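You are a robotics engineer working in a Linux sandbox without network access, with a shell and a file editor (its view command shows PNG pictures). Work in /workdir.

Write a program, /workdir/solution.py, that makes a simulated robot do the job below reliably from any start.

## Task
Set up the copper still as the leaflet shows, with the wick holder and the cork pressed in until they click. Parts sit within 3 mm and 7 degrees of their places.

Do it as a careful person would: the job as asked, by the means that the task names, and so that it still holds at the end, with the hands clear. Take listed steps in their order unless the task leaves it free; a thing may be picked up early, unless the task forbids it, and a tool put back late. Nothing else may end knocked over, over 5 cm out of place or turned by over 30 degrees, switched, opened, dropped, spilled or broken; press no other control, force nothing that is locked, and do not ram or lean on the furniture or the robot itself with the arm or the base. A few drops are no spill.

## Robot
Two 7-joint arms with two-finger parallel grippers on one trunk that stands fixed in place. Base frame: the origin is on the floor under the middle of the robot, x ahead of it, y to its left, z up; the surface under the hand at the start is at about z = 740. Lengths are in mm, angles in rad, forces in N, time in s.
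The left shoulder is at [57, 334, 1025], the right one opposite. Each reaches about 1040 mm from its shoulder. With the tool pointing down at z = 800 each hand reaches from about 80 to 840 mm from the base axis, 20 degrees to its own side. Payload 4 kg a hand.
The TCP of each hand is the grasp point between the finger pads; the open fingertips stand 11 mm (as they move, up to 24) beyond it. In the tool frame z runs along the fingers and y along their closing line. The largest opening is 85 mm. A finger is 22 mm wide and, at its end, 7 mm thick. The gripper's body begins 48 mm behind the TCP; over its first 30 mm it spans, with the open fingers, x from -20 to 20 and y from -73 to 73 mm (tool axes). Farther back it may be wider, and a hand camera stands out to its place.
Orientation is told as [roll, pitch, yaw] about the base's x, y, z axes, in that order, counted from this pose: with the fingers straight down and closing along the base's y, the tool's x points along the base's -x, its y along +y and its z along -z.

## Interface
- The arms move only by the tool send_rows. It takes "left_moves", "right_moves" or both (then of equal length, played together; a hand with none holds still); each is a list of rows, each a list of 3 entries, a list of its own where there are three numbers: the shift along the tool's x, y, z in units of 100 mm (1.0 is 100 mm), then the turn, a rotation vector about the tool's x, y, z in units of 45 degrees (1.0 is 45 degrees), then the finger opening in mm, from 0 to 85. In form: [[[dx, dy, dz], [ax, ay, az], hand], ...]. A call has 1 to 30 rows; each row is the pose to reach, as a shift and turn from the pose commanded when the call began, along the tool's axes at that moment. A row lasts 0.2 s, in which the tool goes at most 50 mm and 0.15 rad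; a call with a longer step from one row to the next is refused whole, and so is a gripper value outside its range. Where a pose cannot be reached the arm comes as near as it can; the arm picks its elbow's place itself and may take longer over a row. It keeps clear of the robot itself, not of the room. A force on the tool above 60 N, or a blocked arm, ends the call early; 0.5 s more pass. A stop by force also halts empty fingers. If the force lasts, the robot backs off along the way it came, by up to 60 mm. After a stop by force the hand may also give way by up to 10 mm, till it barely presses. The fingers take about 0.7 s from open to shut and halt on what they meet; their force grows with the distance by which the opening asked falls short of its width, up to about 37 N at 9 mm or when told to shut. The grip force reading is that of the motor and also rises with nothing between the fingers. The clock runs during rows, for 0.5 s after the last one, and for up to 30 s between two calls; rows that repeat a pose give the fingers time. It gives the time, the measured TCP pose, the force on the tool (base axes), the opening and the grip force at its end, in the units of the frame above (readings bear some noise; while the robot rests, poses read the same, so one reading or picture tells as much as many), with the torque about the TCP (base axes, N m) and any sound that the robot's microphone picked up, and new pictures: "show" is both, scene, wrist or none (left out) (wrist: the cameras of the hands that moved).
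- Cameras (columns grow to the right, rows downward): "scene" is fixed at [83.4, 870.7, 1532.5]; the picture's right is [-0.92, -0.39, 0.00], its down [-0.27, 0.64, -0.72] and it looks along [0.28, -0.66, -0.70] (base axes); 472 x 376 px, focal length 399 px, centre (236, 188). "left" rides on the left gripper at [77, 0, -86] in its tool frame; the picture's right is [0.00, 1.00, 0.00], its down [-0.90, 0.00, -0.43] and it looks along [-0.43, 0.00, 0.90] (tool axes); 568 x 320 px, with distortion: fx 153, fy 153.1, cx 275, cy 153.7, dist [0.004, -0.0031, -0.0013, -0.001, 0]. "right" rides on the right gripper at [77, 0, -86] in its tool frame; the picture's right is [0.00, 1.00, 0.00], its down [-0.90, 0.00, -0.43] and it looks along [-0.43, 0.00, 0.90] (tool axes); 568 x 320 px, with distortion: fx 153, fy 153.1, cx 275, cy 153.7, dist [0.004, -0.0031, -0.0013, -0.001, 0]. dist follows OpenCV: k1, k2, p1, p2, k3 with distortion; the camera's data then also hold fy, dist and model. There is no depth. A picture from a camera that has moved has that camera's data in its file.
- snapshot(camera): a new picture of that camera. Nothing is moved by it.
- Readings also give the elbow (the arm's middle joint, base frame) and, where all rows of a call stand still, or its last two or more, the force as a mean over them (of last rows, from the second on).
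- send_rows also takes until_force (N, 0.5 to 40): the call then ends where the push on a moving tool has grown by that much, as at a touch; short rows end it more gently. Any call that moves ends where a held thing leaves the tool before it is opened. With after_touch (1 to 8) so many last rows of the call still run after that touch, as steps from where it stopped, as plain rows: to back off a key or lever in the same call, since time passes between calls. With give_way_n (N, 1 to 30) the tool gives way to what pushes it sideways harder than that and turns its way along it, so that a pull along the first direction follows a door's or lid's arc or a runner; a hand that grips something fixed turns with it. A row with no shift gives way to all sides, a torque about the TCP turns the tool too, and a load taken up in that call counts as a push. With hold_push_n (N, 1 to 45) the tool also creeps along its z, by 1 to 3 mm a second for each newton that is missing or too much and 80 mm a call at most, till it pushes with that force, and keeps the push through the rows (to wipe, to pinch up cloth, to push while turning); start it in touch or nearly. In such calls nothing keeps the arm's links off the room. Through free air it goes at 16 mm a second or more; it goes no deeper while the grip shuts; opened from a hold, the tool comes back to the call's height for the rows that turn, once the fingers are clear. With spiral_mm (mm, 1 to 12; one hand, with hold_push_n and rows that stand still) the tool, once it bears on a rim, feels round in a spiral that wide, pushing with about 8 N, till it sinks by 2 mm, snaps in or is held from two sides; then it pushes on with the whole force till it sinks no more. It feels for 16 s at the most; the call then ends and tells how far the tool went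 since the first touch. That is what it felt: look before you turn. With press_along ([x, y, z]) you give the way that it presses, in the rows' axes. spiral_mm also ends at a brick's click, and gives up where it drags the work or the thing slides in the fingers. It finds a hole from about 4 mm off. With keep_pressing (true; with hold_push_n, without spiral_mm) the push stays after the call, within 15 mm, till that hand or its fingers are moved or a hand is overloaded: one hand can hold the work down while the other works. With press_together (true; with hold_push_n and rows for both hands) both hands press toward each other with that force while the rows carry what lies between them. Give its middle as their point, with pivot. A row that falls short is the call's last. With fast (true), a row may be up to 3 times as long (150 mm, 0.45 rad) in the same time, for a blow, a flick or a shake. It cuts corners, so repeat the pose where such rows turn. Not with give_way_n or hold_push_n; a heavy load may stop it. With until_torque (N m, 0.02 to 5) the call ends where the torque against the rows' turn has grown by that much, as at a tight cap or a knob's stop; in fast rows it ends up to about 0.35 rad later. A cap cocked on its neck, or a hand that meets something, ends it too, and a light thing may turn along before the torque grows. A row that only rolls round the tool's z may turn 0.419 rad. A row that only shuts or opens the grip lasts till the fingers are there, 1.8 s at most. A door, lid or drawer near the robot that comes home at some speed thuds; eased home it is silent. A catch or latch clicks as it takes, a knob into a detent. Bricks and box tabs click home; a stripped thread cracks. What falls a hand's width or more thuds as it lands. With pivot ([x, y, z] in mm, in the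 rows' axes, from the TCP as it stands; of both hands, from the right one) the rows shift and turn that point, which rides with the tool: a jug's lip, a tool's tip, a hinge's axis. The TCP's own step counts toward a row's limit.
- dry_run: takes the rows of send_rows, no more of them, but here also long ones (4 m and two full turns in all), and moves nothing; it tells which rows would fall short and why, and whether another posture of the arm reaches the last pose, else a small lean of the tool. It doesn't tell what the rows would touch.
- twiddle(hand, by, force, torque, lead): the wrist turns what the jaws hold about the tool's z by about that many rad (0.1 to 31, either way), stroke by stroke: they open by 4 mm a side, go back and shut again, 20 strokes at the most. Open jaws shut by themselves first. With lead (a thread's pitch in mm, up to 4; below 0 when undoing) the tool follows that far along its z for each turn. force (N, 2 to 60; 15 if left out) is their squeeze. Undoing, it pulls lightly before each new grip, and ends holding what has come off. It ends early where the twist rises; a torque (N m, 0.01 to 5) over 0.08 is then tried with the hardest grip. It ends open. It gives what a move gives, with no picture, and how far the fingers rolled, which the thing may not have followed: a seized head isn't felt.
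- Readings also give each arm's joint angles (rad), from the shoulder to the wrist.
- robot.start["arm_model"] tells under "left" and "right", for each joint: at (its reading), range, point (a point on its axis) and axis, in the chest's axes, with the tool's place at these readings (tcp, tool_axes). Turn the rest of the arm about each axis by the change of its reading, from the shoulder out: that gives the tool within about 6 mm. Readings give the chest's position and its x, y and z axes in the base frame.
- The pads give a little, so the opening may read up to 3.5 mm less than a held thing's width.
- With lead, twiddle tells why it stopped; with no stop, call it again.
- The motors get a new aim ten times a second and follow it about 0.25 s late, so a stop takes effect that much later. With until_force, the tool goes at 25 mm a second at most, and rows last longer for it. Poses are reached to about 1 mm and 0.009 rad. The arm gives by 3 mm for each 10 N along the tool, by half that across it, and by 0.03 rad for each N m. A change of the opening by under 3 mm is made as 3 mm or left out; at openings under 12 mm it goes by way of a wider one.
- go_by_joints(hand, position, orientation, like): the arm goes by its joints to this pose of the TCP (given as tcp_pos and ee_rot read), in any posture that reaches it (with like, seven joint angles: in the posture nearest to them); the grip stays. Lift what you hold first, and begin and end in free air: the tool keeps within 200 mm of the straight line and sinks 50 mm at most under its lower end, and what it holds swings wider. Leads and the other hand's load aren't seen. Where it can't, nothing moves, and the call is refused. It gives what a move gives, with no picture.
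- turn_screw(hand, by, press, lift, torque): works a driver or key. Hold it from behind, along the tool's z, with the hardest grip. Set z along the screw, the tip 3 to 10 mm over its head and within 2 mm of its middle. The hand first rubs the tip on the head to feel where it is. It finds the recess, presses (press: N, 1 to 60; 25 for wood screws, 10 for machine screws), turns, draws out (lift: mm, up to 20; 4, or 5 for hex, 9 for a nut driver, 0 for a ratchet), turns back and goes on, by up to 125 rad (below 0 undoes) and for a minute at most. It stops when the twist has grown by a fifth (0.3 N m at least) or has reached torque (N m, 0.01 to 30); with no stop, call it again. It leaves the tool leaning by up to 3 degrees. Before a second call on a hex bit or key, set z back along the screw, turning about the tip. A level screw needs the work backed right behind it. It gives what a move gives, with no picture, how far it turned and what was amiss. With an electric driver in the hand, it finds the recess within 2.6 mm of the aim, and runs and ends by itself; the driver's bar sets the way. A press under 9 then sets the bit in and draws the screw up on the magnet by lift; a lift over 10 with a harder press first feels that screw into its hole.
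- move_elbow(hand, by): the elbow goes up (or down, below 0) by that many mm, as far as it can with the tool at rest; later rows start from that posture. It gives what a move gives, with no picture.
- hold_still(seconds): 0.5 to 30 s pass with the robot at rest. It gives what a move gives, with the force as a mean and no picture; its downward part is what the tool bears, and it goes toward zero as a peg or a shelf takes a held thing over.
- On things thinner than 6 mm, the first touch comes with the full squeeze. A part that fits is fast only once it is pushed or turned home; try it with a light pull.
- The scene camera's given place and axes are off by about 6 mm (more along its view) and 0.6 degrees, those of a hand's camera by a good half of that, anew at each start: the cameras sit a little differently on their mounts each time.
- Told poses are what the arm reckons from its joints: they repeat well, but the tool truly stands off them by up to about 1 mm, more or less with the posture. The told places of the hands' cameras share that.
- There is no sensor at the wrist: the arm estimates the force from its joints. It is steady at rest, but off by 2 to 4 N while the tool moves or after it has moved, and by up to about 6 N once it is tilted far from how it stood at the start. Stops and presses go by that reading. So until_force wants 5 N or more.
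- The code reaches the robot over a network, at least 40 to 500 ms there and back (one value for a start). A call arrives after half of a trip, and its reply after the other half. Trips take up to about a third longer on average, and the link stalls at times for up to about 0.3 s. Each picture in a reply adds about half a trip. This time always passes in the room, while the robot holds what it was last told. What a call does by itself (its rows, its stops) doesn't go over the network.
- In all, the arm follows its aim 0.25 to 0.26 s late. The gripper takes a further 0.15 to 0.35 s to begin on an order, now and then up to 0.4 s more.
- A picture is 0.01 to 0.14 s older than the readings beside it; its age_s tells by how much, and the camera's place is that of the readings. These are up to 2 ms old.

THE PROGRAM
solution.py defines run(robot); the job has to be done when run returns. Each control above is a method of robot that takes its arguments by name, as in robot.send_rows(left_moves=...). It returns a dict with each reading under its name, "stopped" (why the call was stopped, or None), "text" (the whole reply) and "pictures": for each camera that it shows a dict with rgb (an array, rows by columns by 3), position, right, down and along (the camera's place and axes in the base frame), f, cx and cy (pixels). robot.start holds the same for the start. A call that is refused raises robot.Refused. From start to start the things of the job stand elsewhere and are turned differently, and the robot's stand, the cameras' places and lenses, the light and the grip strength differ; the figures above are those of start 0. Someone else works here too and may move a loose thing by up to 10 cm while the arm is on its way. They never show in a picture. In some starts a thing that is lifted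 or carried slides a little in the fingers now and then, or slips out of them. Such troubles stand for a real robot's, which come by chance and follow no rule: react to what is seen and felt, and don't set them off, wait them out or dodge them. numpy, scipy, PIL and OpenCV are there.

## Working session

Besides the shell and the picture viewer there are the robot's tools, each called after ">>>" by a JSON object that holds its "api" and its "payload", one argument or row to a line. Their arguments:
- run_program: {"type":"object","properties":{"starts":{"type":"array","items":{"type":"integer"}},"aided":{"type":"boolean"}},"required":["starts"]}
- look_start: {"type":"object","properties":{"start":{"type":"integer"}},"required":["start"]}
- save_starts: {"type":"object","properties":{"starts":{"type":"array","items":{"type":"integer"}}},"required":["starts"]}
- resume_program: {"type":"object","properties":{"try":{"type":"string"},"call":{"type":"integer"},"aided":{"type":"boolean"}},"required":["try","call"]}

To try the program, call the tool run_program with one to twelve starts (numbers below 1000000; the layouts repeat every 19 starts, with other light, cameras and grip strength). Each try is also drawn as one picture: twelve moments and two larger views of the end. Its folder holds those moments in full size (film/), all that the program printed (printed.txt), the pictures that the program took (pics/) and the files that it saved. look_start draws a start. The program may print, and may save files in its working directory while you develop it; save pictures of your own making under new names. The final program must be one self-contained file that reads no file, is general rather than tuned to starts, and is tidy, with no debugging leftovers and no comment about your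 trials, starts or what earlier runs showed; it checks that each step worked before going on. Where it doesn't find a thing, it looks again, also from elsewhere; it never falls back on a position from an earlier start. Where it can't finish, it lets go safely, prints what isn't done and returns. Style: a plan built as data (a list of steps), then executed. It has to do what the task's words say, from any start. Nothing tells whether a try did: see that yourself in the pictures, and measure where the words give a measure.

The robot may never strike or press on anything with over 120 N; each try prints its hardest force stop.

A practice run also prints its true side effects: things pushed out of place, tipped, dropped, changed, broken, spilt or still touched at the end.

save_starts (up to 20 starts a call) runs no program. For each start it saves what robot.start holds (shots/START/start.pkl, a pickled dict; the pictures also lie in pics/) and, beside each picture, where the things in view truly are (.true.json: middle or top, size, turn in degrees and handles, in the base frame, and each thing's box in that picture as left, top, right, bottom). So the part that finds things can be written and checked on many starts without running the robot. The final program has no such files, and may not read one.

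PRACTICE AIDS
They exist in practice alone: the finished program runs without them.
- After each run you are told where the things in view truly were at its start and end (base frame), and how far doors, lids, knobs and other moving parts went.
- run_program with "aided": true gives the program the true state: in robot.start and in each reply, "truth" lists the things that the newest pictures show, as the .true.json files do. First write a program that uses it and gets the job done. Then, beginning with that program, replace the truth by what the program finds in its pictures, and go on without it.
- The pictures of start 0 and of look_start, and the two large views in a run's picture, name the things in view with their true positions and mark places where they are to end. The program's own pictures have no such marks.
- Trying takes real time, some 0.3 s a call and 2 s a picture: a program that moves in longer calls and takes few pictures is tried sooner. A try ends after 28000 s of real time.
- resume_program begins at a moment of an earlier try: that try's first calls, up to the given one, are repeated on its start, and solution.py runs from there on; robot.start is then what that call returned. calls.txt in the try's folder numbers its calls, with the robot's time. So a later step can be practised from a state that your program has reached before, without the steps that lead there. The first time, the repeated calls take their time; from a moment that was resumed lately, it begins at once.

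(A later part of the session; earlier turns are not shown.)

```bash
cd /workdir; cat src/30_camera.py src/40_find.py src/45_kit.py
```

```text
# ---------------------------------------------------------------- pictures

GAMMA = 2.2


@dataclass
class Mount:
    """What has to be added to the told place and axes of a hand camera (in its own axes)."""
    fix: np.ndarray = field(default_factory=lambda: np.eye(4))


class Shot:
    """A picture of a hand camera, freed of distortion, with what maps between it and the room."""

    def __init__(self, picture, tool, gap, mount, holding=False):
        self.tool, self.mount = tool, mount
        axes = np.array([picture["right"], picture["down"], picture["along"]], float).T
        self.told = pose(picture["position"], Rotation.from_matrix(axes).as_matrix())
        self.lens = np.array([[picture["f"], 0, picture["cx"] - 0.5],      # whole numbers are the pixels' middles here
                              [0, picture.get("fy", picture["f"]), picture["cy"] - 0.5], [0, 0, 1]], float)
        self.size = picture["rgb"].shape[1::-1]
        maps = cv2.initUndistortRectifyMap(self.lens, np.array(picture.get("dist", np.zeros(5)), float), None,
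                                           self.lens, self.size, cv2.CV_32FC2)[0]
        self.rgb = sample(np.ascontiguousarray(picture["rgb"]), maps, cv2.INTER_CUBIC)
        boxes = np.vstack([finger_boxes(gap), HAND_BOXES[:1]])
        if holding:      # as little as may be is left out next to what is held
            boxes[:5, 0, 1], boxes[5:10, 1, 1] = boxes[:5, 0, 1].clip(gap / 2), boxes[5:10, 1, 1].clip(None, -gap / 2)
            boxes[10, 1, 0] = 24
        self.blind = ((maps < 2) | (maps > np.subtract(self.size, 3))).any(2)
        self.blind |= self.cover(carry(tool, corners(boxes)), 0 if holding else 2)

    @cached_property
    def materials(self):
        return materials_in(self)

    @cached_property
    def light(self):
        """The picture in amounts of light, in which a blurred edge lies where the sharp one does."""
        return cv2.GaussianBlur((self.rgb.astype(np.float32) / 255) ** GAMMA, (0, 0), 0.6)

    @cached_property
    def grain(self):
        """How plain an edge there is at each pixel, as a vector at twice the angle of its normal."""
        gx, gy = [cv2.Sobel(self.light, cv2.CV_32F, *order, scale=1 / 8) for order in ((1, 0), (0, 1))]
        xx, yy, xy = (gx * gx).sum(2), (gy * gy).sum(2), (gx * gy).sum(2)
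        usual = 0.5 * (xx + yy) + 0.7 * cv2.GaussianBlur(xx + yy, (0, 0), 1.5) + faint(self.light) ** 2 / 4
        return np.dstack([xx - yy, 2 * xy]) / usual[..., None] * ~self.blind[..., None]

    @property
    def camera(self):
        return self.told @ self.mount.fix

    @property
    def eye(self):
        return self.camera[:3, 3]

    @property
    def matrix(self):
        return self.lens @ inverse(self.camera)[:3]

    def project(self, points):
        """Pixels of points in the room; points that are not in front land far outside."""
        matrix = self.matrix
        flat = points @ matrix[:, :3].T + matrix[:, 3]
        return flat[..., :2] / np.maximum(flat[..., 2:], 1e-2)

    def rays(self, pixels):
        return unit((pixels @ np.eye(2, 3) + UP) @ (self.camera[:3, :3] @ np.linalg.inv(self.lens)).T)

    def sees(self, pixels):
        u, v = np.moveaxis(np.round(pixels).astype(int), -1, 0)
        inside = (u >= 0) & (u < self.size[0]) & (v >= 0) & (v < self.size[1])
        return inside & ~self.blind[np.where(inside, v, 0), np.where(inside, u, 0)]

    def cover(self, clouds, margin):
        """The pixels that the convex hulls of these clouds of points take up."""
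        mask = np.zeros(self.size[::-1], np.uint8)
        for cloud in clouds:
            cloud = cloud[carry(inverse(self.camera), cloud)[:, 2] > 8]
            if len(cloud):
                cv2.fillConvexPoly(mask, cv2.convexHull(np.round(self.project(cloud)).astype(np.int32)), 1)
        return cv2.dilate(mask, np.ones((2 * margin + 1,) * 2, np.uint8)) > 0


def faint(light):
    """The step in light that makes a faint edge at these colours."""
    grey = np.maximum(light.mean(-1), 0.004)
    return GAMMA * grey * (0.1 + 0.024 * grey ** (-1 / GAMMA))


def disc(radius):
    return cv2.getStructuringElement(cv2.MORPH_ELLIPSE, (2 * int(radius + 0.5) + 1,) * 2)


def sample(image, pixels, how=cv2.INTER_LINEAR):
    return cv2.remap(image, pixels.astype(np.float32), None, how, borderMode=cv2.BORDER_REPLICATE)


# ---------------------------------------------------------------- fitting shapes to edges

def hidden(points, eye, things):
    """Which points lie behind one of these things."""
    distances, rays = np.linalg.norm(points - eye, axis=1), unit(points - eye)
    behind = np.zeros(len(points), bool)
    for thing in things:
        close = np.linalg.norm(np.cross(rays, thing.middle - eye), axis=1) < thing.shape.reach
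        if close.any():
            met = thing.shape.cast(carry(inverse(thing.pose), eye), rays[close] @ thing.pose[:3, :3])[0]
            behind[close] |= met < distances[close] - 1.5
    return behind


def edges_near(shot, shape, place, spread, hiders=()):
    """For the shape's outline in one picture: its points in the room, their normals in the picture,
    how far along these the likeliest edge lies (pixels), how strong it is, and how plain it should be."""
    eye = carry(inverse(place), shot.eye)
    step = 2.0 * np.linalg.norm(eye - shape.middle) / shot.lens[0, 0]
    points, ways, plain = shape.outline(eye, place[2, :3], max(step, shape.reach / 60))
    points, ways = carry(place, points), ways @ place[:3, :3].T
    keep = shot.sees(shot.project(points)) & (points[:, 2] > TABLE + 0.5)
    keep &= ~hidden(points, shot.eye, hiders)
    points, ways, plain = points[keep], ways[keep], plain[keep]
    pixels = shot.project(points)
    if not len(points):
        return points, pixels, plain, plain, plain
    normals = unit(shot.project(points + 0.1 * ways) - pixels)[:, ::-1] * [1, -1]
    offsets = np.arange(-2.5 * spread - 1, 2.5 * spread + 1.01, 0.25)
    colours = sample(shot.light, pixels[:, None] + offsets[:, None] * normals[:, None], cv2.INTER_CUBIC)
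    slope = np.linalg.norm(colours[:, 4:] - colours[:, :-4], axis=2)
    before, here, after = slope[:, :-2], slope[:, 1:-1], slope[:, 2:]
    peak = (here >= before) & (here > after)
    found = offsets[3:-3] + 0.125 * (after - before) / np.maximum(2 * here - before - after, 1e-3)
    strength = here ** 2 / (here ** 2 + faint(colours[:, 3:-3]) ** 2)
    liking = peak * strength * np.exp(-0.5 * (found / spread) ** 2)
    best = np.arange(len(points)), liking.argmax(1)
    return points, normals, np.where(peak[best], found[best], 0), (peak * strength)[best], plain


def moved(place, motion, centre):
    """The pose after a shift motion[:3] and a turn motion[3:] about the centre."""
    rotation = turn(motion[3:])
    return pose(centre + rotation @ (place[:3, 3] - centre) + motion[:3], rotation @ place[:3, :3])


def pixel_rates(shot, points, normals, centre):
    """How fast each point moves along its normal with the six parts of a motion about the centre."""
    here = shot.project(points)
    rates = np.stack([((shot.project(points + 0.01 * e) - here) * normals).sum(1) * 100 for e in np.eye(3)], 1)
    return np.hstack([rates, np.cross(points - centre, rates)])


def fit(shape, place, shots, slack, hiders=(), spreads=(3, 2, 1.5, 1, 1), frame=None, mount=None):
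    """Moves a shape till its outline lies on the pictures' edges; returns its pose and the share of
    the outline that does.  slack: how far it is likely to be off along and about the axes of the frame
    (the room's if left out).  With a mount, the camera's seat on the hand is corrected as well."""
    axes, centre = (np.eye(3), carry(place, shape.middle)) if frame is None else (frame[:3, :3], frame[:3, 3])
    slack = np.r_[slack, [8, 8, 8, 0.01, 0.01, 0.01] if mount else np.zeros(6)]
    to_room = np.kron(np.eye(2), axes)
    state, support = np.zeros(12), 0.0
    for spread in spreads:
        now = moved(place, to_room @ (state * slack)[:6], centre)
        normal, pull, found, count = np.eye(12), -state, 0.0, 1e-9
        for shot in shots:
            points, normals, misses, trust, plain = edges_near(shot, shape, now, spread, hiders)
            rates = np.hstack([pixel_rates(shot, points, normals, centre) @ to_room,
                               -pixel_rates(shot, points, normals, shot.eye) @ np.kron(np.eye(2), shot.camera[:3, :3])])
            rates *= slack
            weights = (trust * plain) ** 2 / (1 + (misses / (0.7 * spread)) ** 2)
            normal, pull = normal + rates.T @ (rates * weights[:, None]), pull + rates.T @ (weights * misses)
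            found, count = found + (trust * np.exp(-0.5 * misses ** 2)) @ plain ** 2, count + plain @ plain
        change = np.linalg.solve(normal, pull)
        state, support = state + change, found / count
        if mount:
            mount.fix = mount.fix @ pose((change * slack)[6:9], turn((change * slack)[9:]))
    return moved(place, to_room @ (state * slack)[:6], centre), support


# ---------------------------------------------------------------- finding things by their colours

# Per material: mean and spread of brightness, redness and blueness (logarithmic, against the table's green).
TINTS = [(GREEN, (-0.15, 0.00, 0.00), (0.55, 0.06, 0.06)),
         (WOOD, (0.42, 0.54, -0.08), (0.30, 0.06, 0.06)),
         (WOOD, (0.70, 0.51, -0.17), (0.22, 0.07, 0.05)),
         (COPPER, (0.15, 0.93, -0.35), (0.55, 0.15, 0.13)),
         (COPPER, (-0.75, 1.60, -0.25), (0.50, 0.45, 0.25)),
         (BRASS, (0.25, 0.54, -0.65), (0.55, 0.12, 0.28)),
         (IRON, (-0.75, 0.27, 0.18), (0.40, 0.09, 0.08)),
         (STEEL, (0.62, 0.31, 0.21), (0.35, 0.06, 0.06)),
         (WHITE, (1.38, 0.33, 0.26), (0.27, 0.06, 0.06)),
         (BLUE, (-0.40, -0.06, 1.10), (0.50, 0.16, 0.32)),
         (PURPLE, (0.05, 0.45, 0.73), (0.35, 0.08, 0.17)),
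         (HOLE, (-1.50, 0.45, -0.25), (0.45, 0.50, 0.60))]


def materials_in(shot):
    """For each pixel, how much it looks like each material (0 to 255)."""
    logs = np.log(shot.rgb.astype(np.float32) + 6)
    red, green, blue = np.moveaxis(logs, -1, 0)
    table = (green - red > 0.12) & (green - blue > 0.08) & ~shot.blind
    logs -= np.median(logs[table if table.sum() > 200 else ~shot.blind], axis=0)
    tint = logs @ np.array([[1 / 3, 1, 0], [1 / 3, -1, -1], [1 / 3, 0, 1]], np.float32)
    tint[shot.rgb.min(2) > 243] = (1.15, 0.33, 0.25)      # glare
    likeness = np.zeros((*green.shape, HOLE + 1), np.float32)
    for material, mean, spread in TINTS:
        away = (tint - np.float32(mean)) / np.float32(spread)
        likeness[..., material] += (1 + np.einsum("ijk,ijk->ij", away, away) / 4) ** -3
    likeness /= likeness.sum(2, keepdims=True) + 0.01
    likeness[..., COPPER] += 0.5 * likeness[..., HOLE]
    likeness[..., STEEL] += 0.5 * likeness[..., WHITE]
    return (255 * likeness).astype(np.uint8)


@lru_cache(maxsize=None)
def top_view(shape, rest):
    """Points on what shows of a resting shape from above and on the table round it,
    with their materials and their shares in the whole."""
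    rest = np.reshape(rest, (4, 4))
    cloud = carry(rest, shape.points)
    low, high = cloud.min(0)[:2], cloud.max(0)[:2]
    step = max(1.0, (high - low).max() / 150)
    rim = int(np.ceil(max(6.0, shape.reach / 12) / step))
    ticks = [np.arange(a - step * (rim + 1), b + step * (rim + 2), step) for a, b in zip(low, high)]
    grid = np.stack(np.meshgrid(*ticks, [0.0], indexing="ij"), -1).reshape(-1, 3)
    eye = np.array([*(low + high) / 2, 2e4])
    rays = unit(grid - eye)
    distance, faces = shape.cast(carry(inverse(rest), eye), rays @ rest[:3, :3])
    material = shape.materials[faces]
    solid = (material >= 0).reshape(len(ticks[0]), -1).astype(np.uint8)
    gaps = cv2.distanceTransform(1 - solid, cv2.DIST_L2, 3).ravel()
    grid[material >= 0] = (eye + rays * np.where(material >= 0, distance, 0)[:, None])[material >= 0]
    material[(gaps > rim / 3) & (gaps <= rim)] = GREEN
    chosen, shares = [], []
    for m in np.unique(material[material >= 0]):
        every = np.flatnonzero(material == m)
        some = np.random.default_rng(0).permutation(every)[:90]
        chosen += list(some)
        shares += [(1 if m == GREEN else len(every) / solid.sum()) / len(some)] * len(some)
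    return grid[chosen], material[chosen], np.array(shares)


def slide(shape, place, shots, span, hiders=()):
    """Shifts a shape over the table, by the span at most, to where the pictures' colours suit it best:
    its own within its outline, others round it.  Returns how well they do (up to 1) and the pose."""
    ticks = np.linspace(-span, span, 11 if span else 1)
    shifts = np.stack(np.meshgrid(ticks, ticks, [0.0]), -1).reshape(-1, 1, 3)
    sums, weights = np.zeros((2, len(shifts))), np.full((2, len(shifts)), 8.0)
    for shot in shots:
        flat = shot.project(carry(place, shape.points[::5]))
        low, high = np.clip([flat.min(0), flat.max(0)], -100, 700)
        step = max(np.sqrt(np.prod(high - low + 1)) / 19, 1)
        rim = 1.4 * step + 3
        grid = np.stack(np.meshgrid(*[np.arange(a - rim, b + rim + 1, step) for a, b in zip(low, high)]), -1)
        rays = shot.rays(grid.reshape(-1, 2))
        distance, faces = shape.cast(carry(inverse(place), shot.eye), rays @ place[:3, :3])
        solid, material = faces >= 0, shape.materials[faces]
        gaps = step * cv2.distanceTransform((~solid).reshape(grid.shape[:2]).astype(np.uint8), cv2.DIST_L2, 3).ravel()
        points = shot.eye + rays * np.where(solid, distance, np.linalg.norm(carry(place, shape.middle) - shot.eye))[:, None]
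        clear = ~hidden(np.where(solid[:, None], points, shot.eye + 2000 * rays), shot.eye, hiders)
        clear &= (material != STEEL) | ~mirrors_table(
            rays @ place[:3, :3], shape.normals(carry(inverse(place), points), faces), place[2, :3])
        own = np.setdiff1d(material, (-1, HOLE))
        for k, chosen in enumerate((clear & solid, clear & (gaps > 2.2) & (gaps < rim))):
            pixels = shot.project(points[chosen] + shifts)
            seen = shot.sees(pixels)
            u, v = np.moveaxis(np.round(pixels).astype(int) * seen[..., None], -1, 0)
            shown = shot.materials[v, u] / np.float32(255)
            if k:
                suits = 0.6 * shown[..., GREEN] + 0.4 * (1 - shown[..., own].max(2, initial=0))
            else:
                suits = 0.4 * (1 - shown[..., GREEN]) + 0.6 * shown[:, np.arange(chosen.sum()), material[chosen]]
            sums[k], weights[k] = sums[k] + (suits * seen).sum(1), weights[k] + seen.sum(1)
    scores = (sums / weights).sum(0) - 1
    return scores.max(), shifted(place, shifts[scores.argmax(), 0])


def agreement(shot, shape, places):
    """How well a picture's edges and colours agree with a held shape at each of these places,
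    of which the first is the expected one."""
    flat = shot.project(np.vstack([carry(place, shape.points[::9]) for place in places[::3]]))
    low, high = np.clip([flat.min(0) - 2, flat.max(0) + 2], 0, shot.size)
    step = max(np.sqrt(np.prod(high - low + 1)) / 45, 1)
    grid = np.stack(np.meshgrid(*[np.arange(a, b, step) for a, b in zip(low, high)]), -1).reshape(-1, 2)
    grid = grid[shot.sees(grid)]
    rays, shown, sums = shot.rays(grid), shot.materials[tuple(np.round(grid).astype(int).T[::-1])] / 255, []
    for place in places:
        eye = carry(inverse(place), shot.eye)
        step = max(1.5 * np.linalg.norm(eye - shape.middle) / shot.lens[0, 0], shape.reach / 40)
        points, ways, plain = shape.outline(eye, place[2, :3], step)
        pixels = shot.project(carry(place, points))
        u, v = unit(shot.project(carry(place, points + 0.1 * ways)) - pixels).T
        edges = (sample(shot.grain, pixels[None])[0] * np.c_[v * v - u * u, -2 * u * v]).sum(1)
        weights = shot.sees(pixels) * np.maximum(plain, 0.5) * (0.1 + np.abs(u))
        faces = shape.cast(eye, rays @ place[:3, :3])[1]
        solid = faces >= 0
        colours = shown[solid, shape.materials[faces[solid]]] - 2 * shown[solid, GREEN]
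        sums.append(((edges - 0.1) @ weights, (colours - 0.15).sum(), weights.sum() + 3, solid.sum() + 10))
    sums = np.array(sums)
    return (sums[:, :2] / sums[0, 2:]).sum(1)


def slip_of(shot, shape, place, pivot, pull):
    """The pose of a held shape if a picture shows that it has slid between the pads, along an earlier
    pull or straight down, or has swung about the pivot; else None."""
    centre, axis = carry(place, pivot), shot.tool[:3, 1]
    lever = np.linalg.norm(shape.points - pivot, axis=1).max()
    ways = [unit(way - axis * (axis @ way)) for way in np.linspace(pull, -UP, 1 + int(3 * (1 + pull[2]) ** 0.5))]
    tried = [(0.0, shifted(place, way * by)) for way in ways for by in (0, -1, 1, -2, 2)]
    tried += [(0.05, shifted(place, way * by)) for way in ways for by in range(3, 15)]
    tried += [(0.18, moved(place, np.r_[0, 0, 0, axis * sign * by], centre)) for sign in (-1, 1)
              for by in np.arange(4.5 / min(lever, 40), 0.5 + lever / 150, min(0.06, 2 / lever))]
    doubts, places = zip(*tried)
    scores = agreement(shot, shape, places) - doubts
    best = scores.argmax()
    note("slip", round(scores[np.array(doubts) > 0].max() - scores[np.array(doubts) == 0].max(), 2), (inverse(place) @ places[best])[:3, 3], np.degrees(turn_vector(places[best][:3, :3] @ place[:3, :3].T) @ axis).round()) if doubts[best] else 0  # DEV
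    return places[best] if doubts[best] else None


def best_views(shots, cloud, count):
    """The few pictures that show a cloud of points best: whole, from near and steeply."""
    def worth(shot):
        way = shot.eye - cloud.mean(0)
        return shot.sees(shot.project(cloud[::7])).mean() ** 3 * way[2] ** 2 / np.linalg.norm(way) ** 3
    return sorted(shots, key=worth)[::-1][:count]


class Evidence:
    """Which material the pictures show at each cell of a stretch of the table, level by level.
    Steep and near views count most; what known things cover in a picture doesn't count."""

    def __init__(self, shots, low, high, cell, height, known=(), table=None):
        self.low, self.cell, self.rise = np.array(low, float), cell, 2.4 * cell
        self.counts = np.ceil((np.subtract(high, low)) / cell).astype(int)
        views = []
        for shot in shots:
            rays = shot.rays(np.stack(np.meshgrid(*map(np.arange, shot.size)), -1))
            steep, above = np.maximum(-rays[..., 2], 0.01), shot.eye[2] - TABLE
            weight = steep ** 8 * (300 / above) ** 2
            weight[shot.blind | shot.cover([thing.body.points for thing in known], 1)] = 0
            materials = shot.materials
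            if table is not None:      # the walls tell nothing
                lands = shot.eye[:2] + rays[..., :2] * (above / steep)[..., None]
                materials = materials * ((lands > table.min(0) + (-200, 9)) & (lands < table.max(0) - 9)).all(2)[..., None]
            views.append((shot, materials, weight.astype(np.float32)))
        self.levels = np.stack([self._level(views, TABLE + self.rise * k) for k in range(int(height / self.rise) + 2)])
        self.ground = np.ones(self.counts, bool) if table is None else self.inside(table)      # for a thing's middle
        for thing in known:
            self.rule_out(self.inside(thing.body.points))

    def _level(self, views, z):
        total = np.zeros((*self.counts, HOLE + 1), np.float32)
        weights = np.full(self.counts, 1e-4, np.float32)
        for shot, materials, weight in views:
            span = 2.4 * (shot.eye[2] - z) * np.array([[-1], [1]])
            start, end = np.clip((shot.eye[:2] + span - self.low) / self.cell, 0, self.counts).astype(int)
            if (end > start).all():
                x, y = self.low + start * self.cell
                warp = shot.matrix @ [[0, self.cell, x], [self.cell, 0, y], [0, 0, z], [0, 0, 1]]
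                seen, heft = [cv2.warpPerspective(image, warp, tuple(map(int, (end - start)[::-1])),
                                                  flags=cv2.WARP_INVERSE_MAP | cv2.INTER_LINEAR)
                              for image in (materials, weight)]
                window = tuple(map(slice, start, end))
                total[window] += seen * heft[..., None]
                weights[window] += heft
        shares = np.moveaxis(total / weights[..., None], -1, 0) * (100 / 255)
        shares[1:] -= 0.5 * shares[GREEN]
        return shares.astype(np.int8)

    def table(self):
        """The corners of the rectangle round the largest green patch, or None."""
        mask = cv2.morphologyEx((self.levels[0, GREEN] > 50).astype(np.uint8), cv2.MORPH_OPEN, np.ones((3, 3)))
        _, labels, stats, _ = cv2.connectedComponentsWithStats(mask)
        if len(stats) < 2:
            return None
        cells = np.argwhere(labels == 1 + stats[1:, cv2.CC_STAT_AREA].argmax())
        return self.low + self.cell * cv2.boxPoints(cv2.minAreaRect(cells.astype(np.float32)))

    def inside(self, points):
        """The cells within the convex hull of these points of the room."""
        cells = np.round((points[:, :2] - self.low) / self.cell).astype(np.int32)
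        return cv2.fillConvexPoly(np.zeros(self.counts, np.uint8), cv2.convexHull(cells[:, ::-1].copy()), 1) > 0

    def rule_out(self, cells):
        """Nothing more is to be found in these cells."""
        self.levels[:, GREEN, cells] = 80
        self.levels[:, GREEN + 1:, cells] = -50
        self.ground[cells] = False

    def spots(self, count):
        """The middles of the few largest patches on the table that are not green and not yet explained."""
        other = self.levels[1:6, GREEN + 1:].clip(0).sum(1, dtype=np.int16).max(0) > 55
        mask = cv2.morphologyEx((other & self.ground).astype(np.uint8), cv2.MORPH_OPEN, np.ones((3, 3)))
        _, _, stats, middles = cv2.connectedComponentsWithStats(mask)
        width = np.minimum(stats[1:, cv2.CC_STAT_WIDTH], stats[1:, cv2.CC_STAT_HEIGHT])
        return [np.r_[self.low + self.cell * middles[1 + i, ::-1], TABLE + 15] for i in np.argsort(-width)[:count]]

    def matches(self, shape, rest, period, count):
        """The best few places of a shape that rests so, as (score up to 1, pose).
        period: the turn about the vertical after which it looks the same (0 for any)."""
        points, materials, shares = top_view(shape, tuple(rest.ravel()))
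        levels = np.clip(np.round(points[:, 2] / self.rise).astype(int), 0, len(self.levels) - 1)
        main = materials == np.bincount(materials, shares * np.where(materials == HOLE, 0.05, materials != GREEN)).argmax()
        crowd = [np.sort(np.linalg.norm(points[main] - p, axis=1))[:20].sum() for p in points[main]]
        anchor = np.flatnonzero(main)[np.argmin(crowd)]
        stride = 1 + int(shape.reach / 15 / self.cell)
        seeds = cv2.dilate((self.levels[levels[anchor], materials[anchor]] > 25).astype(np.uint8), np.ones((3, 3)))
        seeded = np.argwhere(seeds[::stride, ::stride]) * stride
        steps = np.array([self.counts[1], 1])
        planes = (levels * (HOLE + 1) + materials) * self.counts.prod()
        turns = max(1, int(period * shape.reach / (1.6 * self.cell * stride)))
        parts = np.float32(np.c_[materials == GREEN, materials != GREEN] * shares[:, None] / 100)
        found = []
        for yaw in np.arange(turns) * period / turns:
            offsets = (points - points[anchor]) @ turn(UP * yaw).T
            middle = np.round(offsets[materials != GREEN, :2].mean(0) / self.cell).astype(int)
            cells = seeded[self.ground.take((seeded + middle) @ steps, mode="clip")]
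            picks = (cells @ steps)[:, None] + planes + np.round(offsets[:, :2] / self.cell).astype(int) @ steps
            scores = (self.levels.take(picks, mode="clip") @ parts).clip(0).prod(1)
            origins = self.low + cells * self.cell - (turn(UP * yaw) @ points[anchor])[:2]
            found.append(np.c_[scores, origins, np.full(len(cells), yaw)][np.argsort(-scores)[:400]])
        found, best = np.vstack(found), []
        while len(found) and len(best) < count:
            score, x, y, yaw = found[found[:, 0].argmax()]
            best.append((score, pose((x, y, TABLE), yaw=yaw) @ rest))
            found = found[(np.hypot(*(found[:, 1:3] - (x, y)).T) > max(12, shape.reach / 3))
                          | (abs(wrap(found[:, 3] - yaw, period or 1)) > 0.7)]
        return best


# ---------------------------------------------------------------- the parts

def rests_of(shape):
    """The poses in which a shape can rest on a flat top, the upright one first."""
    points, middle = shape.points, shape.points.mean(0)
    if len(shape.lathes) == 1 or shape is COIL:
        ways = [np.array([np.sin(a), 0, -np.cos(a)]) for a in np.radians(np.arange(0, 181, 2))]
        points = np.c_[np.hypot(*points[:, :2].T), 0 * points[:, 1], points[:, 2]]
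        points, middle = np.vstack([points, points * (-1, 1, 1)]), middle * UP
        heights = ((points - middle) @ np.transpose(ways)).max(0)
        padded = np.r_[heights[1], heights, heights[-2]]
        downs = [way for way, a, b, c in zip(ways, padded, padded[1:], padded[2:]) if a > b <= c]
    else:
        downs = [-UP, UP]
    rests = []
    for down in downs:
        rotation = turn([0, np.arctan2(down[0], -down[2]), 0])
        rests.append(pose(-UP * (points @ rotation.T)[:, 2].min(), rotation))
    return rests


@dataclass(frozen=True)
class Grip:
    """A line on a part along which the pads can take it, and its width there.  The fingers come along
    the part's -z and close along its y, or else along these axes turned by a rotation vector.
    leans: they may also come at a slant about the line that they close along."""
    width: float
    start: tuple
    end: tuple
    turned: tuple = (0, 0, 0)
    leans: bool = True


def round_grip(width, low, high):
    return Grip(width, (0, 0, low), (0, 0, high))


def flat_grip(low, high, inner, outer):
    """On two faces that are square to the part's axis."""
    return Grip(high - low, (0, -inner, (low + high) / 2), (0, -outer, (low + high) / 2), (np.pi / 2, 0, 0), False)


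class Kind:
    """A sort of part.  period: the turn about its own axis after which it looks the same (0 for any)."""

    def __init__(self, shape, *grips, period=0.0, topples=False):
        self.shape, self.grips, self.period, self.rests = shape, grips, period, rests_of(shape)
        self.usual = [rest for rest in self.rests if tilt_of(rest) < (1.7 if topples else 0.1)]

    def period_at(self, rest):
        return self.period if abs(rest[2, 2]) > 0.99 else WHOLE


THIRD, WHOLE = 2 * np.pi / 3, 2 * np.pi
LEGS = ["first leg", "second leg", "third leg"]
RACKS = {"leg rack": (LEG_RACK, {name: (x, 0, 14) for name, x in zip(LEGS, (-47, 0, 47))}),
         "pipe rack": (PIPE_RACK, {"pipe": (0, 0, 21)})}
KINDS = {
    "boiler": Kind(BOILER, round_grip(58, 53, 69)),
    "dome": Kind(DOME, round_grip(20.8, 47, 60)),
    "can": Kind(CAN, round_grip(58.4, 8, 94)),
    "column": Kind(COLUMN, round_grip(58, 10, 56)),
    "trivet": Kind(TRIVET, Grip(6.2, (0, -41.6, 0), (0, -41.6, 11.7)), period=THIRD),
    "tripod": Kind(TRIPOD, Grip(56.4, (0, 0, 81), (0, 0, 92), (0, 0, np.pi / 2)), period=THIRD),
    "basket": Kind(BASKET, round_grip(12, 24, 46)),
    "flask": Kind(FLASK, round_grip(34, 0, 32), round_grip(18, 42, 50)),
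    "lid": Kind(LID, round_grip(27.6, 8.5, 19.5)),
    "lamp": Kind(LAMP, round_grip(44, 0, 13), round_grip(20.4, 19, 27)),
    "sieve": Kind(SIEVE, round_grip(12, 3, 17)),
    "coil": Kind(COIL, round_grip(17.8, 94, 126), round_grip(42, 40, 85), topples=True),
    "funnel": Kind(FUNNEL, round_grip(34, 24, 33), topples=True),
    "thermometer": Kind(THERMOMETER, round_grip(29.4, 22, 32), flat_grip(22, 32, 3, 14.7), topples=True),
    "wick holder": Kind(WICK, round_grip(18, 8, 18), flat_grip(0, 25, -3.9, 3.9), topples=True),
    "cork": Kind(CORK, round_grip(18.8, 9, 22), flat_grip(0, 22, -5.2, 5.2), topples=True)}
LOOSE = list(KINDS)
KINDS.update(dict.fromkeys(LEGS, Kind(LEG, round_grip(14.8, 12, 52))),
             pipe=Kind(PIPE, *[Grip(10, (-24, 0, 46.4), (0, 0, 48.2), (roll, 0, 0)) for roll in (0, -0.3, 0.3)],
                       period=WHOLE))


def racked(name, gone=()):
    """A rack with the parts that stand in it, taken as one thing."""
    rack, parts = RACKS[name]
    return Kind(joined((rack, (0, 0, 0)), *[(KINDS[part].shape, at) for part, at in parts.items() if part not in gone]),
                period=WHOLE)
```

```bash
cd /workdir; cat src/50_room.py src/60_hand.py
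```

```text
# ---------------------------------------------------------------- the room

FAR = 30.0           # clearances are not told apart beyond this
TALLEST = 100.0      # no part stands higher on the table


class Trouble(Exception):
    """A step did not go as it should."""


class Obstacle:
    """Points to keep away from, by a margin more than from others."""

    def __init__(self, points, margin=0.0):
        self.points, self.margin = np.asarray(points, np.float32), margin
        self.low, self.high = self.points.min(0) - margin, self.points.max(0) + margin

    def near(self, low, high):
        return (self.low < high + FAR).all() and (self.high > low - FAR).all()


class Thing:
    """A shape at its place in the room."""

    def __init__(self, name, shape, place, margin=0.0):
        self.name, self.shape, self.margin = name, shape, margin
        self.put(place)

    def put(self, place):
        self.pose, self.middle = place, carry(place, self.shape.middle)
        self.body = Obstacle(carry(place, self.shape.points), self.margin)


def box_clearance(boxes, points):
    """The least distance from boxes to points, below 0 where a point is inside one."""
    points = points[((points > boxes[:, 0].min(0) - FAR) & (points < boxes[:, 1].max(0) + FAR)).all(1)]
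    if not len(points):
        return FAR
    outside = [np.abs(points[:, k, None] - boxes[:, :, k].mean(1)) - np.ptp(boxes[:, :, k], axis=1) / 2
               for k in range(3)]
    return np.maximum(np.maximum(outside[0], outside[1]), outside[2]).min()


class Room:
    """The table, the walls to its right and behind it, and the things on it that are not in a hand."""

    def __init__(self, table):
        self.table, self.things = table, {}
        self.missing = {}             # the things that are to be looked for, and where they were last
        self.floor = TABLE + 280      # all that has not been found yet is taken to be lower than this
        sides = [(a + b) / 2 for a, b in zip(table, np.roll(table, 1, axis=0))]
        outward = unit(sides - table.mean(0))
        self.walls = [(outward[i], outward[i] @ sides[i]) for i in (outward[:, 1].argmin(), outward[:, 0].argmax())]

    def add(self, thing):
        self.things[thing.name] = thing
        self.missing.pop(thing.name, None)

    def lose(self, thing):
        self.things.pop(thing.name, None)
        self.missing[thing.name], self.floor = thing.middle, TABLE + TALLEST

    def bodies(self, skip=()):
        return [thing.body for thing in self.things.values() if thing not in skip]

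    def wall_clearance(self, points):
        sill = np.where(points[:, 2] > TABLE + 230, 28, 8)
        return min((offset - points[:, :2] @ normal - sill).min() for normal, offset in self.walls)

    def clearance(self, tool, boxes, obstacles, floor):
        """How far boxes that ride with the tool stay from the walls and these obstacles, and thrice
        how far from the floor's height."""
        points = carry(tool, corners(boxes).reshape(-1, 3))
        low, high, back = points.min(0), points.max(0), inverse(tool).astype(np.float32)
        least = min(FAR, 3 * (low[2] - floor), self.wall_clearance(points))
        for obstacle in obstacles:
            if least > 0 and obstacle.near(low, high):
                local = obstacle.points @ back[:3, :3].T + back[:3, 3]
                grown = np.float32(boxes + [[-obstacle.margin], [obstacle.margin]])
                least = min(least, box_clearance(grown, local))
        return least

    def arm_clearance(self, spine, obstacles, radius=52.0):
        """The same for an arm that runs through these points."""
        least = min(FAR, self.wall_clearance(spine) - radius)
        for start, end in zip(spine, spine[1:]):
            low, high, along = np.minimum(start, end) - radius, np.maximum(start, end) + radius, end - start
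            for obstacle in obstacles:
                if obstacle.near(low, high):
                    offsets = obstacle.points - start
                    offsets -= np.outer(np.clip(offsets @ along / (along @ along), 0, 1), along)
                    least = min(least, np.sqrt((offsets ** 2).sum(1).min()) - radius - obstacle.margin)
        return least


# ---------------------------------------------------------------- arms

WRIST = np.array([0.0, 0.0, -310.0])      # where the wrist's axes meet, in the tool's frame
ROOMY = 10.0                              # the clearance that is kept on the way
LEEWAY = 0.2                              # the angle that is kept from the joints' ends


class Chain:
    """An arm's joints, to foresee its postures."""

    def __init__(self, model, chest):
        self.rest, self.limits = np.array(model["at"]), np.array(model["range"])
        self.points, self.axes = np.array(model["point"]) + chest, unit(model["axis"])
        self.tool = pose(np.array(model["tcp"]) + chest, np.array(model["tool_axes"]).T)
        self.shoulder = np.r_[self.points[0, :2], self.points[1, 2]]
        self.upper, self.lower = np.linalg.norm(self.points[[3, 5]] - self.points[[1, 3]], axis=1)

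    def forward(self, joints):
        """The tool's pose, and a point on each joint's axis with that axis."""
        rotation, shift, points, axes = np.eye(3), np.zeros(3), [], []
        for point, axis, angle in zip(self.points, self.axes, joints - self.rest):
            points.append(rotation @ point + shift)
            axes.append(rotation @ axis)
            rotation = rotation @ turn(axis * angle)
            shift = points[-1] - rotation @ point
        return pose(shift, rotation) @ self.tool, np.array(points), np.array(axes)

    def spine(self, joints):
        return self.forward(joints)[1][[1, 3, 5, 6]]

    def in_reach(self, goal):
        return 265 < np.linalg.norm(carry(goal, WRIST) - self.shoulder) < self.upper + self.lower - 16

    def step(self, joints, goal, free=1.0):
        """The least change of the free joints that brings the tool to a goal close by, or None."""
        for _ in range(10):
            tool, points, axes = self.forward(joints)
            miss = np.r_[(goal[:3, 3] - tool[:3, 3]) / 300, cv2.Rodrigues(goal[:3, :3] @ tool[:3, :3].T)[0][:, 0]]
            if np.linalg.norm(miss) < 3e-3:
                return joints
            rates = np.vstack([np.cross(axes, tool[:3, 3] - points).T / 300, axes.T]) * free
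            change = rates.T @ np.linalg.solve(rates @ rates.T + 1e-4 * np.eye(6), miss)
            joints = joints + change / max(1, 2 * np.abs(change).max())
        return None

    def posture(self, goal):
        """The joints that bring the tool to the goal with the elbow straight up, or None."""
        if not self.in_reach(goal):
            return None
        out = carry(goal, WRIST) - self.shoulder
        a, b, c = self.upper, self.lower, np.linalg.norm(out)
        pitch = np.arccos(out[2] / c) - np.arccos((a * a + c * c - b * b) / (2 * a * c))
        bend = np.arccos((c * c - a * a - b * b) / (2 * a * b))
        point = np.arctan2(goal[:2, 2] @ unit(out[:2]), goal[2, 2]) % (2 * np.pi)
        joints = np.array([np.arctan2(out[1], out[0]) * self.axes[0, 2], pitch, 0, bend, 0, point - pitch - bend, 0])
        tool, _, axes = self.forward(joints)
        joints[6] = np.arctan2(np.cross(tool[:3, 0], goal[:3, 0]) @ axes[6], tool[:3, 0] @ goal[:3, 0])
        joints = self.step(joints, goal, np.arange(7) != 2)
        return None if joints is None else wrap(joints)

    def arc(self, postures, goal, pace):
        """The tool's poses, row by row, on an even way of the joints through these postures."""
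        tools = [self.forward(joints)[0] for a, b in zip(postures, postures[1:])
                 for joints in np.linspace(a, b, int(np.abs(b - a).max() / 0.1) + 2)[1:]]
        tools = [self.forward(postures[0])[0], *tools[:-1], goal]
        return [p for a, b in zip(tools, tools[1:]) for p in between(a, b, pace - 6, 0.12)]

    def leeway(self, joints):
        """The least angle that is left to any joint's end; a stretched elbow or wrist counts as one."""
        if joints is None:
            return -1.0
        return min((joints - self.limits[:, 0]).min(), (self.limits[:, 1] - joints).min(),
                   joints[3] - 0.15, joints[5] - 0.1)


def between(start, goal, pace, swing=0.14):
    """Evenly spaced poses after the start up to the goal, at most a pace and a swing apart."""
    shift, spin = goal[:3, 3] - start[:3, 3], turn_vector(goal[:3, :3] @ start[:3, :3].T)
    count = max(1, int(np.ceil(max(np.linalg.norm(shift) / pace, np.linalg.norm(spin) / swing))))
    return [pose(start[:3, 3] + shift * s, turn(spin * s) @ start[:3, :3])
            for s in np.arange(1, count + 1) / count]


def sweep(start, goal, corners_on_way, yaw, pace):
    """Poses from the start over some points to the goal, resting a row at each of them.  The tool turns
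    on the legs that are not upright, going round the vertical by the given yaw."""
    points = np.array([start[:3, 3], *corners_on_way, goal[:3, 3]])
    legs = np.diff(points, axis=0)
    level = np.linalg.norm(legs[:, :2], axis=1) + 1e-3 * (np.arange(len(legs)) == len(legs) // 2)
    marks = np.r_[0, np.cumsum(level) / level.sum()]
    lean = turn_vector(turn(-UP * yaw) @ goal[:3, :3] @ start[:3, :3].T)
    poses = []
    for point, leg, before, after in zip(points, legs, marks, marks[1:]):
        count = np.ceil(max(np.linalg.norm(leg) / pace, (after - before) * np.linalg.norm(UP * yaw + lean) / 0.125))
        for s in np.arange(1, count + 1) / max(count, 1):
            share = before + s * (after - before)
            poses.append(pose(point + s * leg, turn(UP * yaw * share) @ turn(lean * share) @ start[:3, :3]))
        poses += poses[-1:] * int(count > 0)
    return poses[:-1] or [goal]


class Link:
    """The robot, the newest of its readings, and how many clicks it has heard."""

    def __init__(self, robot):
        self.robot, self.readings, self.clicks = robot, robot.start, 0

    def call(self, control, **arguments):
        try:
            reply = getattr(self.robot, control)(**arguments)
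        except self.robot.Refused as reason:
            raise Trouble(f"{control} was refused: {reason}") from reason
        if "left_tcp_pos" in reply:
            self.readings = reply
        self.clicks += any(sound in str(reply.get("heard")) for sound in ("snap", "click"))
        return reply


class Hand:
    """One arm with its gripper and camera.  It moves only while the other one is parked."""

    def __init__(self, link, name):
        self.link, self.name, self.mount = link, name, Mount()
        self.side = 1 if name == "left" else -1
        self.chain = Chain(link.readings["arm_model"][name], np.array(link.readings["chest position"]))
        self.aim, self.opening = self.pose, 85.0
        self.room = self.other = None
        self.load = self.hold = None      # the thing in the fingers, and its pose in the tool's frame
        self.home = pose((345, 55 + 345 * self.side, 1070), tool_axes(self.side * np.pi / 2))
        self.aloft = self.chain.posture(self.home) * (1, 0, 0, 0, 0, 0, 1) + (0, 0, 0, 1.35, 0, 0.45, 0)
        spine = np.vstack([self.chain.spine(self.aloft), self.chain.forward(self.aloft)[0][:3, 3]])
        self.parked = Obstacle(np.vstack([np.linspace(a, b, 12) for a, b in zip(spine, spine[1:])]), 75)
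        self.foot = Obstacle(self.chain.shoulder + np.outer(np.arange(-300, 30, 30), UP), 60)
        self.is_parked = self.adrift = False
        self.failures = 0      # at the present step

    def reading(self, what):
        return np.array(self.link.readings[f"{self.name}_{what}"], float)

    @property
    def pose(self):
        return pose(self.reading("tcp_pos"),
                    Rotation.from_euler("xyz", self.reading("ee_rot")).as_matrix() @ tool_axes(0))

    @property
    def gap(self):
        return float(self.reading("finger_gap"))

    # -- what is in the way

    def boxes(self):
        """Boxes round the hand: with its load, which may slide a little, or else at the opening
        that it has and the one that it is to have."""
        boxes = [finger_boxes(self.gap), HAND_BOXES]
        if self.load:
            points = self.load.shape.points
            for slab in np.array_split(carry(self.hold, points[np.argsort(points[:, 2])]), 3):
                boxes.append([[slab.min(0) - (7, 0, 0), slab.max(0) + (7, 0, 9)]])
        elif abs(self.opening - self.gap) > 3:
            boxes.append(finger_boxes(self.opening))
        return np.vstack(boxes)

    def clearance(self, tool, boxes, floor=None):
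        obstacles = [*self.room.bodies(), self.other.parked, self.other.foot, self.foot]
        return self.room.clearance(tool, boxes, obstacles, floor or self.room.floor)

    def has_room(self, tool, opening):
        """Whether the hand itself can be at a pose and open there."""
        boxes = np.vstack([finger_boxes(self.gap), finger_boxes(opening), HAND_BOXES])
        return self.clearance(tool, boxes, TABLE - 1) > -1 and self.ease(self.chain.posture(tool)) > LEEWAY / 2

    def ease(self, joints, margin=5.0):
        """The leeway of a posture; below 0 if the arm comes within the margin of something in it."""
        leeway, obstacles = self.chain.leeway(joints), [*self.room.bodies(), self.other.parked]
        if leeway > 0 and self.room.arm_clearance(self.chain.spine(joints), obstacles) < margin:
            return -1.0
        return leeway

    def passable(self, poses, margin):
        """Whether the hand can go through these poses from where it is.  Straight above the way's ends
        it keeps the margin, or the room that it has at them; from there on more and more."""
        boxes, joints = self.boxes(), self.reading("joint angles")
        if not all(map(self.chain.in_reach, poses[2:])):
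            return False
        ends = [(end, min(margin, self.clearance(end, boxes) - 1)) for end in (self.aim, poses[-1])]
        for p in (p for a, b in zip([self.aim, *poses], poses) for p in between(a, b, 2 * ROOMY)):
            needs = [least + np.linalg.norm((p - end)[:2, 3]) / 8 + 15 * np.linalg.norm((p - end)[:3, :3])
                     for end, least in ends]
            if self.clearance(p, boxes) < min(ROOMY, *needs):
                return False
        least = min(LEEWAY / 2, self.ease(joints) - 0.02)
        for p in poses:
            joints = self.chain.step(joints, p)
            if joints is None or self.ease(joints) < least:
                return False
        return True

    def route(self, goal, patience=0):
        """Rows that lead to the goal, as low and as short as there is room for, or None."""
        there = self.chain.posture(goal)
        if there is None:
            return None
        here, start = self.reading("joint angles"), self.aim
        swing = (there - here) @ (1, 0, -1, 0, 0, 0, 1) * self.chain.axes[0, 2]      # roughly the turn about the vertical
        yaw = swing + wrap(heading_of(goal) - heading_of(start) - swing)
        a, b = start[:3, 3], goal[:3, 3]
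        top = max(a[2], b[2])
        ways = [[]] + [[(*a[:2], top + up), (*b[:2], top + up)] for up in (0, 35, 70, 120, 180)]
        chance, pace = np.random.default_rng(0), 36 if self.load else 46
        detours, postures = [], [there]
        for _ in range(patience):
            bearing, out = self.side * chance.uniform(-1.1, 0.5), chance.uniform(300, 580)
            hub = (*(self.chain.shoulder[:2] + out * np.array([np.cos(bearing), np.sin(bearing)])),
                   chance.uniform(860, 1130))
            detours.append([a + UP * chance.choice([0, 30, 70]), hub, b + UP * chance.choice([0, 30, 70])])
            postures.append((here + there) / 2 + chance.normal((0, -0.3, 0, 0, 0, 0, 0), 0.25))
        detours.sort(key=lambda way: np.linalg.norm(np.diff([a, *way, b], axis=0), axis=1).sum())
        for margin in (ROOMY, 2.0):
            for poses in itertools.chain((sweep(start, goal, way, yaw, pace) for way in ways + detours),
                                         (self.chain.arc([here, via, there], goal, pace) for via in postures)):
                if self.passable(poses, margin):
                    return poses
        return None

    # -- moving

    def send(self, poses, **options):
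        """One call of rows.  Returns the reply; "done" in it tells that no stop or limit cut it short."""
        steps = [inverse(self.aim) @ p for p in poses]
        rows = [[(s[:3, 3] / 100).tolist(), (turn_vector(s[:3, :3]) / (np.pi / 4)).tolist(), float(self.opening)]
                for s in steps]
        reply = self.link.call("send_rows", **{f"{self.name}_moves": rows}, **options)
        reply["done"] = not reply["stopped"] and "out of reach" not in reply["text"]
        if reply["done"]:
            self.aim = poses[-1]
        elif "until_force" in options:
            way = unit((poses[-1] - self.aim)[:3, 3])
            self.aim = shifted(self.aim, way * (way @ (self.pose - self.aim)[:3, 3]))
        else:
            self.aim = self.pose
        self.adrift |= not reply["done"]
        self.mind_load(reply)
        return reply

    def mind_load(self, reply):
        thing = self.load
        if thing:
            thing.put(self.pose @ self.hold)
            if "left the tool" in (reply["stopped"] or "") or self.gap < 2.5:
                self.load = None
                self.room.lose(thing)
                raise Trouble(f"the {thing.name} slipped out of the fingers")

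    def follow(self, poses):
        for row in range(0, len(poses), 23):
            reply = self.send(poses[row:row + 23])
            if not reply["done"]:
                raise Trouble(f"the {self.name} arm was stopped: {reply['stopped'] or 'out of reach'}")

    def feel_to(self, goal, pace, force):
        """Straight toward a pose till the push grows by that force; returns how far above it the tool is."""
        poses = between(self.aim, goal, pace)
        for row in range(0, len(poses), 30):
            if not self.send(poses[row:row + 30], until_force=force)["done"]:
                break
        return self.pose[2, 3] - goal[2, 3]

    def clear_above(self, tool, least=0.0):
        """The lowest pose straight above a tool's from which the hand can travel, or else the roomiest in reach."""
        boxes, tried = self.boxes(), []
        for above in (shifted(tool, UP * up) for up in np.arange(least, 200, 5)):
            if tried and (tried[-1][0] > ROOMY + 2 or self.chain.leeway(self.chain.posture(above)) < LEEWAY / 2):
                break
            tried.append((self.clearance(above, boxes), above))
        return max(tried, key=first)[1]

    def rise(self):
        goal = self.clear_above(self.aim, 10 + max(0.0, (self.pose - self.aim)[2, 3]))
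        self.follow(list(filter(self.chain.in_reach, between(self.aim, goal, 14))))
        if self.adrift:      # after a stop or a push, where the arm is told to be is only roughly known
            self.by_joints(self.aim, self.reading("joint angles"))

    def by_joints(self, goal, like):
        turned_by = Rotation.from_matrix(goal[:3, :3] @ tool_axes(0)).as_euler("xyz")
        reply = self.link.call("go_by_joints", hand=self.name, position=goal[:3, 3].tolist(),
                               orientation=turned_by.tolist(), like=like.tolist())
        self.aim, self.adrift = self.pose if reply["stopped"] else goal, False
        self.mind_load(reply)

    def settle_elbow(self, goal):
        """To the goal, with the elbow straight up."""
        self.by_joints(goal, self.chain.posture(goal))

    def push(self, force, poses=None, **options):
        """Presses straight down with a force, where it stands or while it goes through some poses."""
        reply = self.send(poses or [self.aim] * 10, hold_push_n=force,
                          press_along=(-UP @ self.aim[:3, :3]).tolist(), **options)
        self.aim, self.adrift = self.pose, True
        return reply

    def wiggle(self):
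        """Presses lightly while it goes round a small circle and twists to and fro."""
        angles = np.linspace(0, 2 * WHOLE, 25)[1:]
        swell = np.minimum(np.minimum(angles, angles[-1] - angles) / 2, 1)
        return self.push(8, [moved(self.aim, size * np.array([1.3 * np.cos(a), 1.3 * np.sin(a), 0, 0, 0, 0.02 * np.sin(1.5 * a)]),
                                   self.load.middle) for a, size in zip(angles, swell)])

    def travel(self, goal, poses=None):
        """To any pose in free air."""
        self.take_turn()
        poses = poses or self.route(goal, 60)
        if not poses:
            raise Trouble(f"the {self.name} arm finds no free way")
        self.follow(poses)
        if abs(self.reading("joint angles")[2]) > 0.5 and self.clearance(goal, self.boxes()) > 2 * ROOMY:
            self.settle_elbow(goal)

    def park(self):
        """Lifts the arm high above the table, out of the other one's way."""
        if not self.is_parked:
            if np.linalg.norm((self.home - self.aim)[:3, 3]) > 1:
                self.follow(self.route(self.home, 100) or between(self.aim, self.home, 20))
            self.by_joints(self.chain.forward(self.aloft)[0], self.aloft)
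            self.is_parked = True

    def take_turn(self):
        self.other.park()
        if self.is_parked:
            self.settle_elbow(self.home)
            self.is_parked = False

    def grip(self, opening):
        self.opening = opening
        return self.send([self.aim])

    # -- looking

    def look(self):
        reply = self.link.call("snapshot", camera=self.name)
        return Shot(reply["pictures"][self.name], self.pose, self.gap, self.mount, bool(self.load))

    def look_at(self, target, distance, slant=0.0, facing=None):
        """A picture of a point from about that distance, along a line about that far off the vertical,
        if it can be had.  facing: the yaw that the line should have."""
        self.take_turn()
        options = []
        for yaw, far, off, steep in itertools.product(
                np.arange(12) * np.pi / 6 + (facing or 0), (1, 1.25, 1.6, 2.1),
                (-0.15, -0.45, 0.1), {slant, -slant, 0.3, -0.3, 0.6, -0.6, 0.9}):
            axes = tool_axes(yaw, steep + off)
            line = turn(UP * yaw) @ (np.sin(steep), 0, -np.cos(steep))
            tool = pose(target - far * distance * line - axes @ CAMERA_AT, axes)
            cost = (2.5 * np.log(far) + 3.5 * abs(abs(steep) - slant) + 0.5 * abs(off + 0.1) + 0.3 * abs(steep + off)
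                    + np.linalg.norm(tool[:3, 3] - self.aim[:3, 3]) / 600
                    + (0.12 * (3 - np.trace(axes.T @ self.aim[:3, :3])) if facing is None
                       else 1.2 * abs(wrap(yaw + np.pi * (steep < 0) - facing))))
            if self.chain.in_reach(tool):
                options.append((cost, tool))
        boxes, tries = self.boxes(), 0
        for _, tool in sorted(options, key=lambda option: option[0]):
            if self.clearance(tool, boxes) > ROOMY + 2 and self.ease(self.chain.posture(tool)) > LEEWAY + 0.1:
                poses, tries = self.route(tool, 10), tries + 1
                if poses:
                    self.travel(tool, poses)
                    return self.look()
                if tries > 12:
                    break
        raise Trouble(f"the {self.name} camera can't get a view")
```

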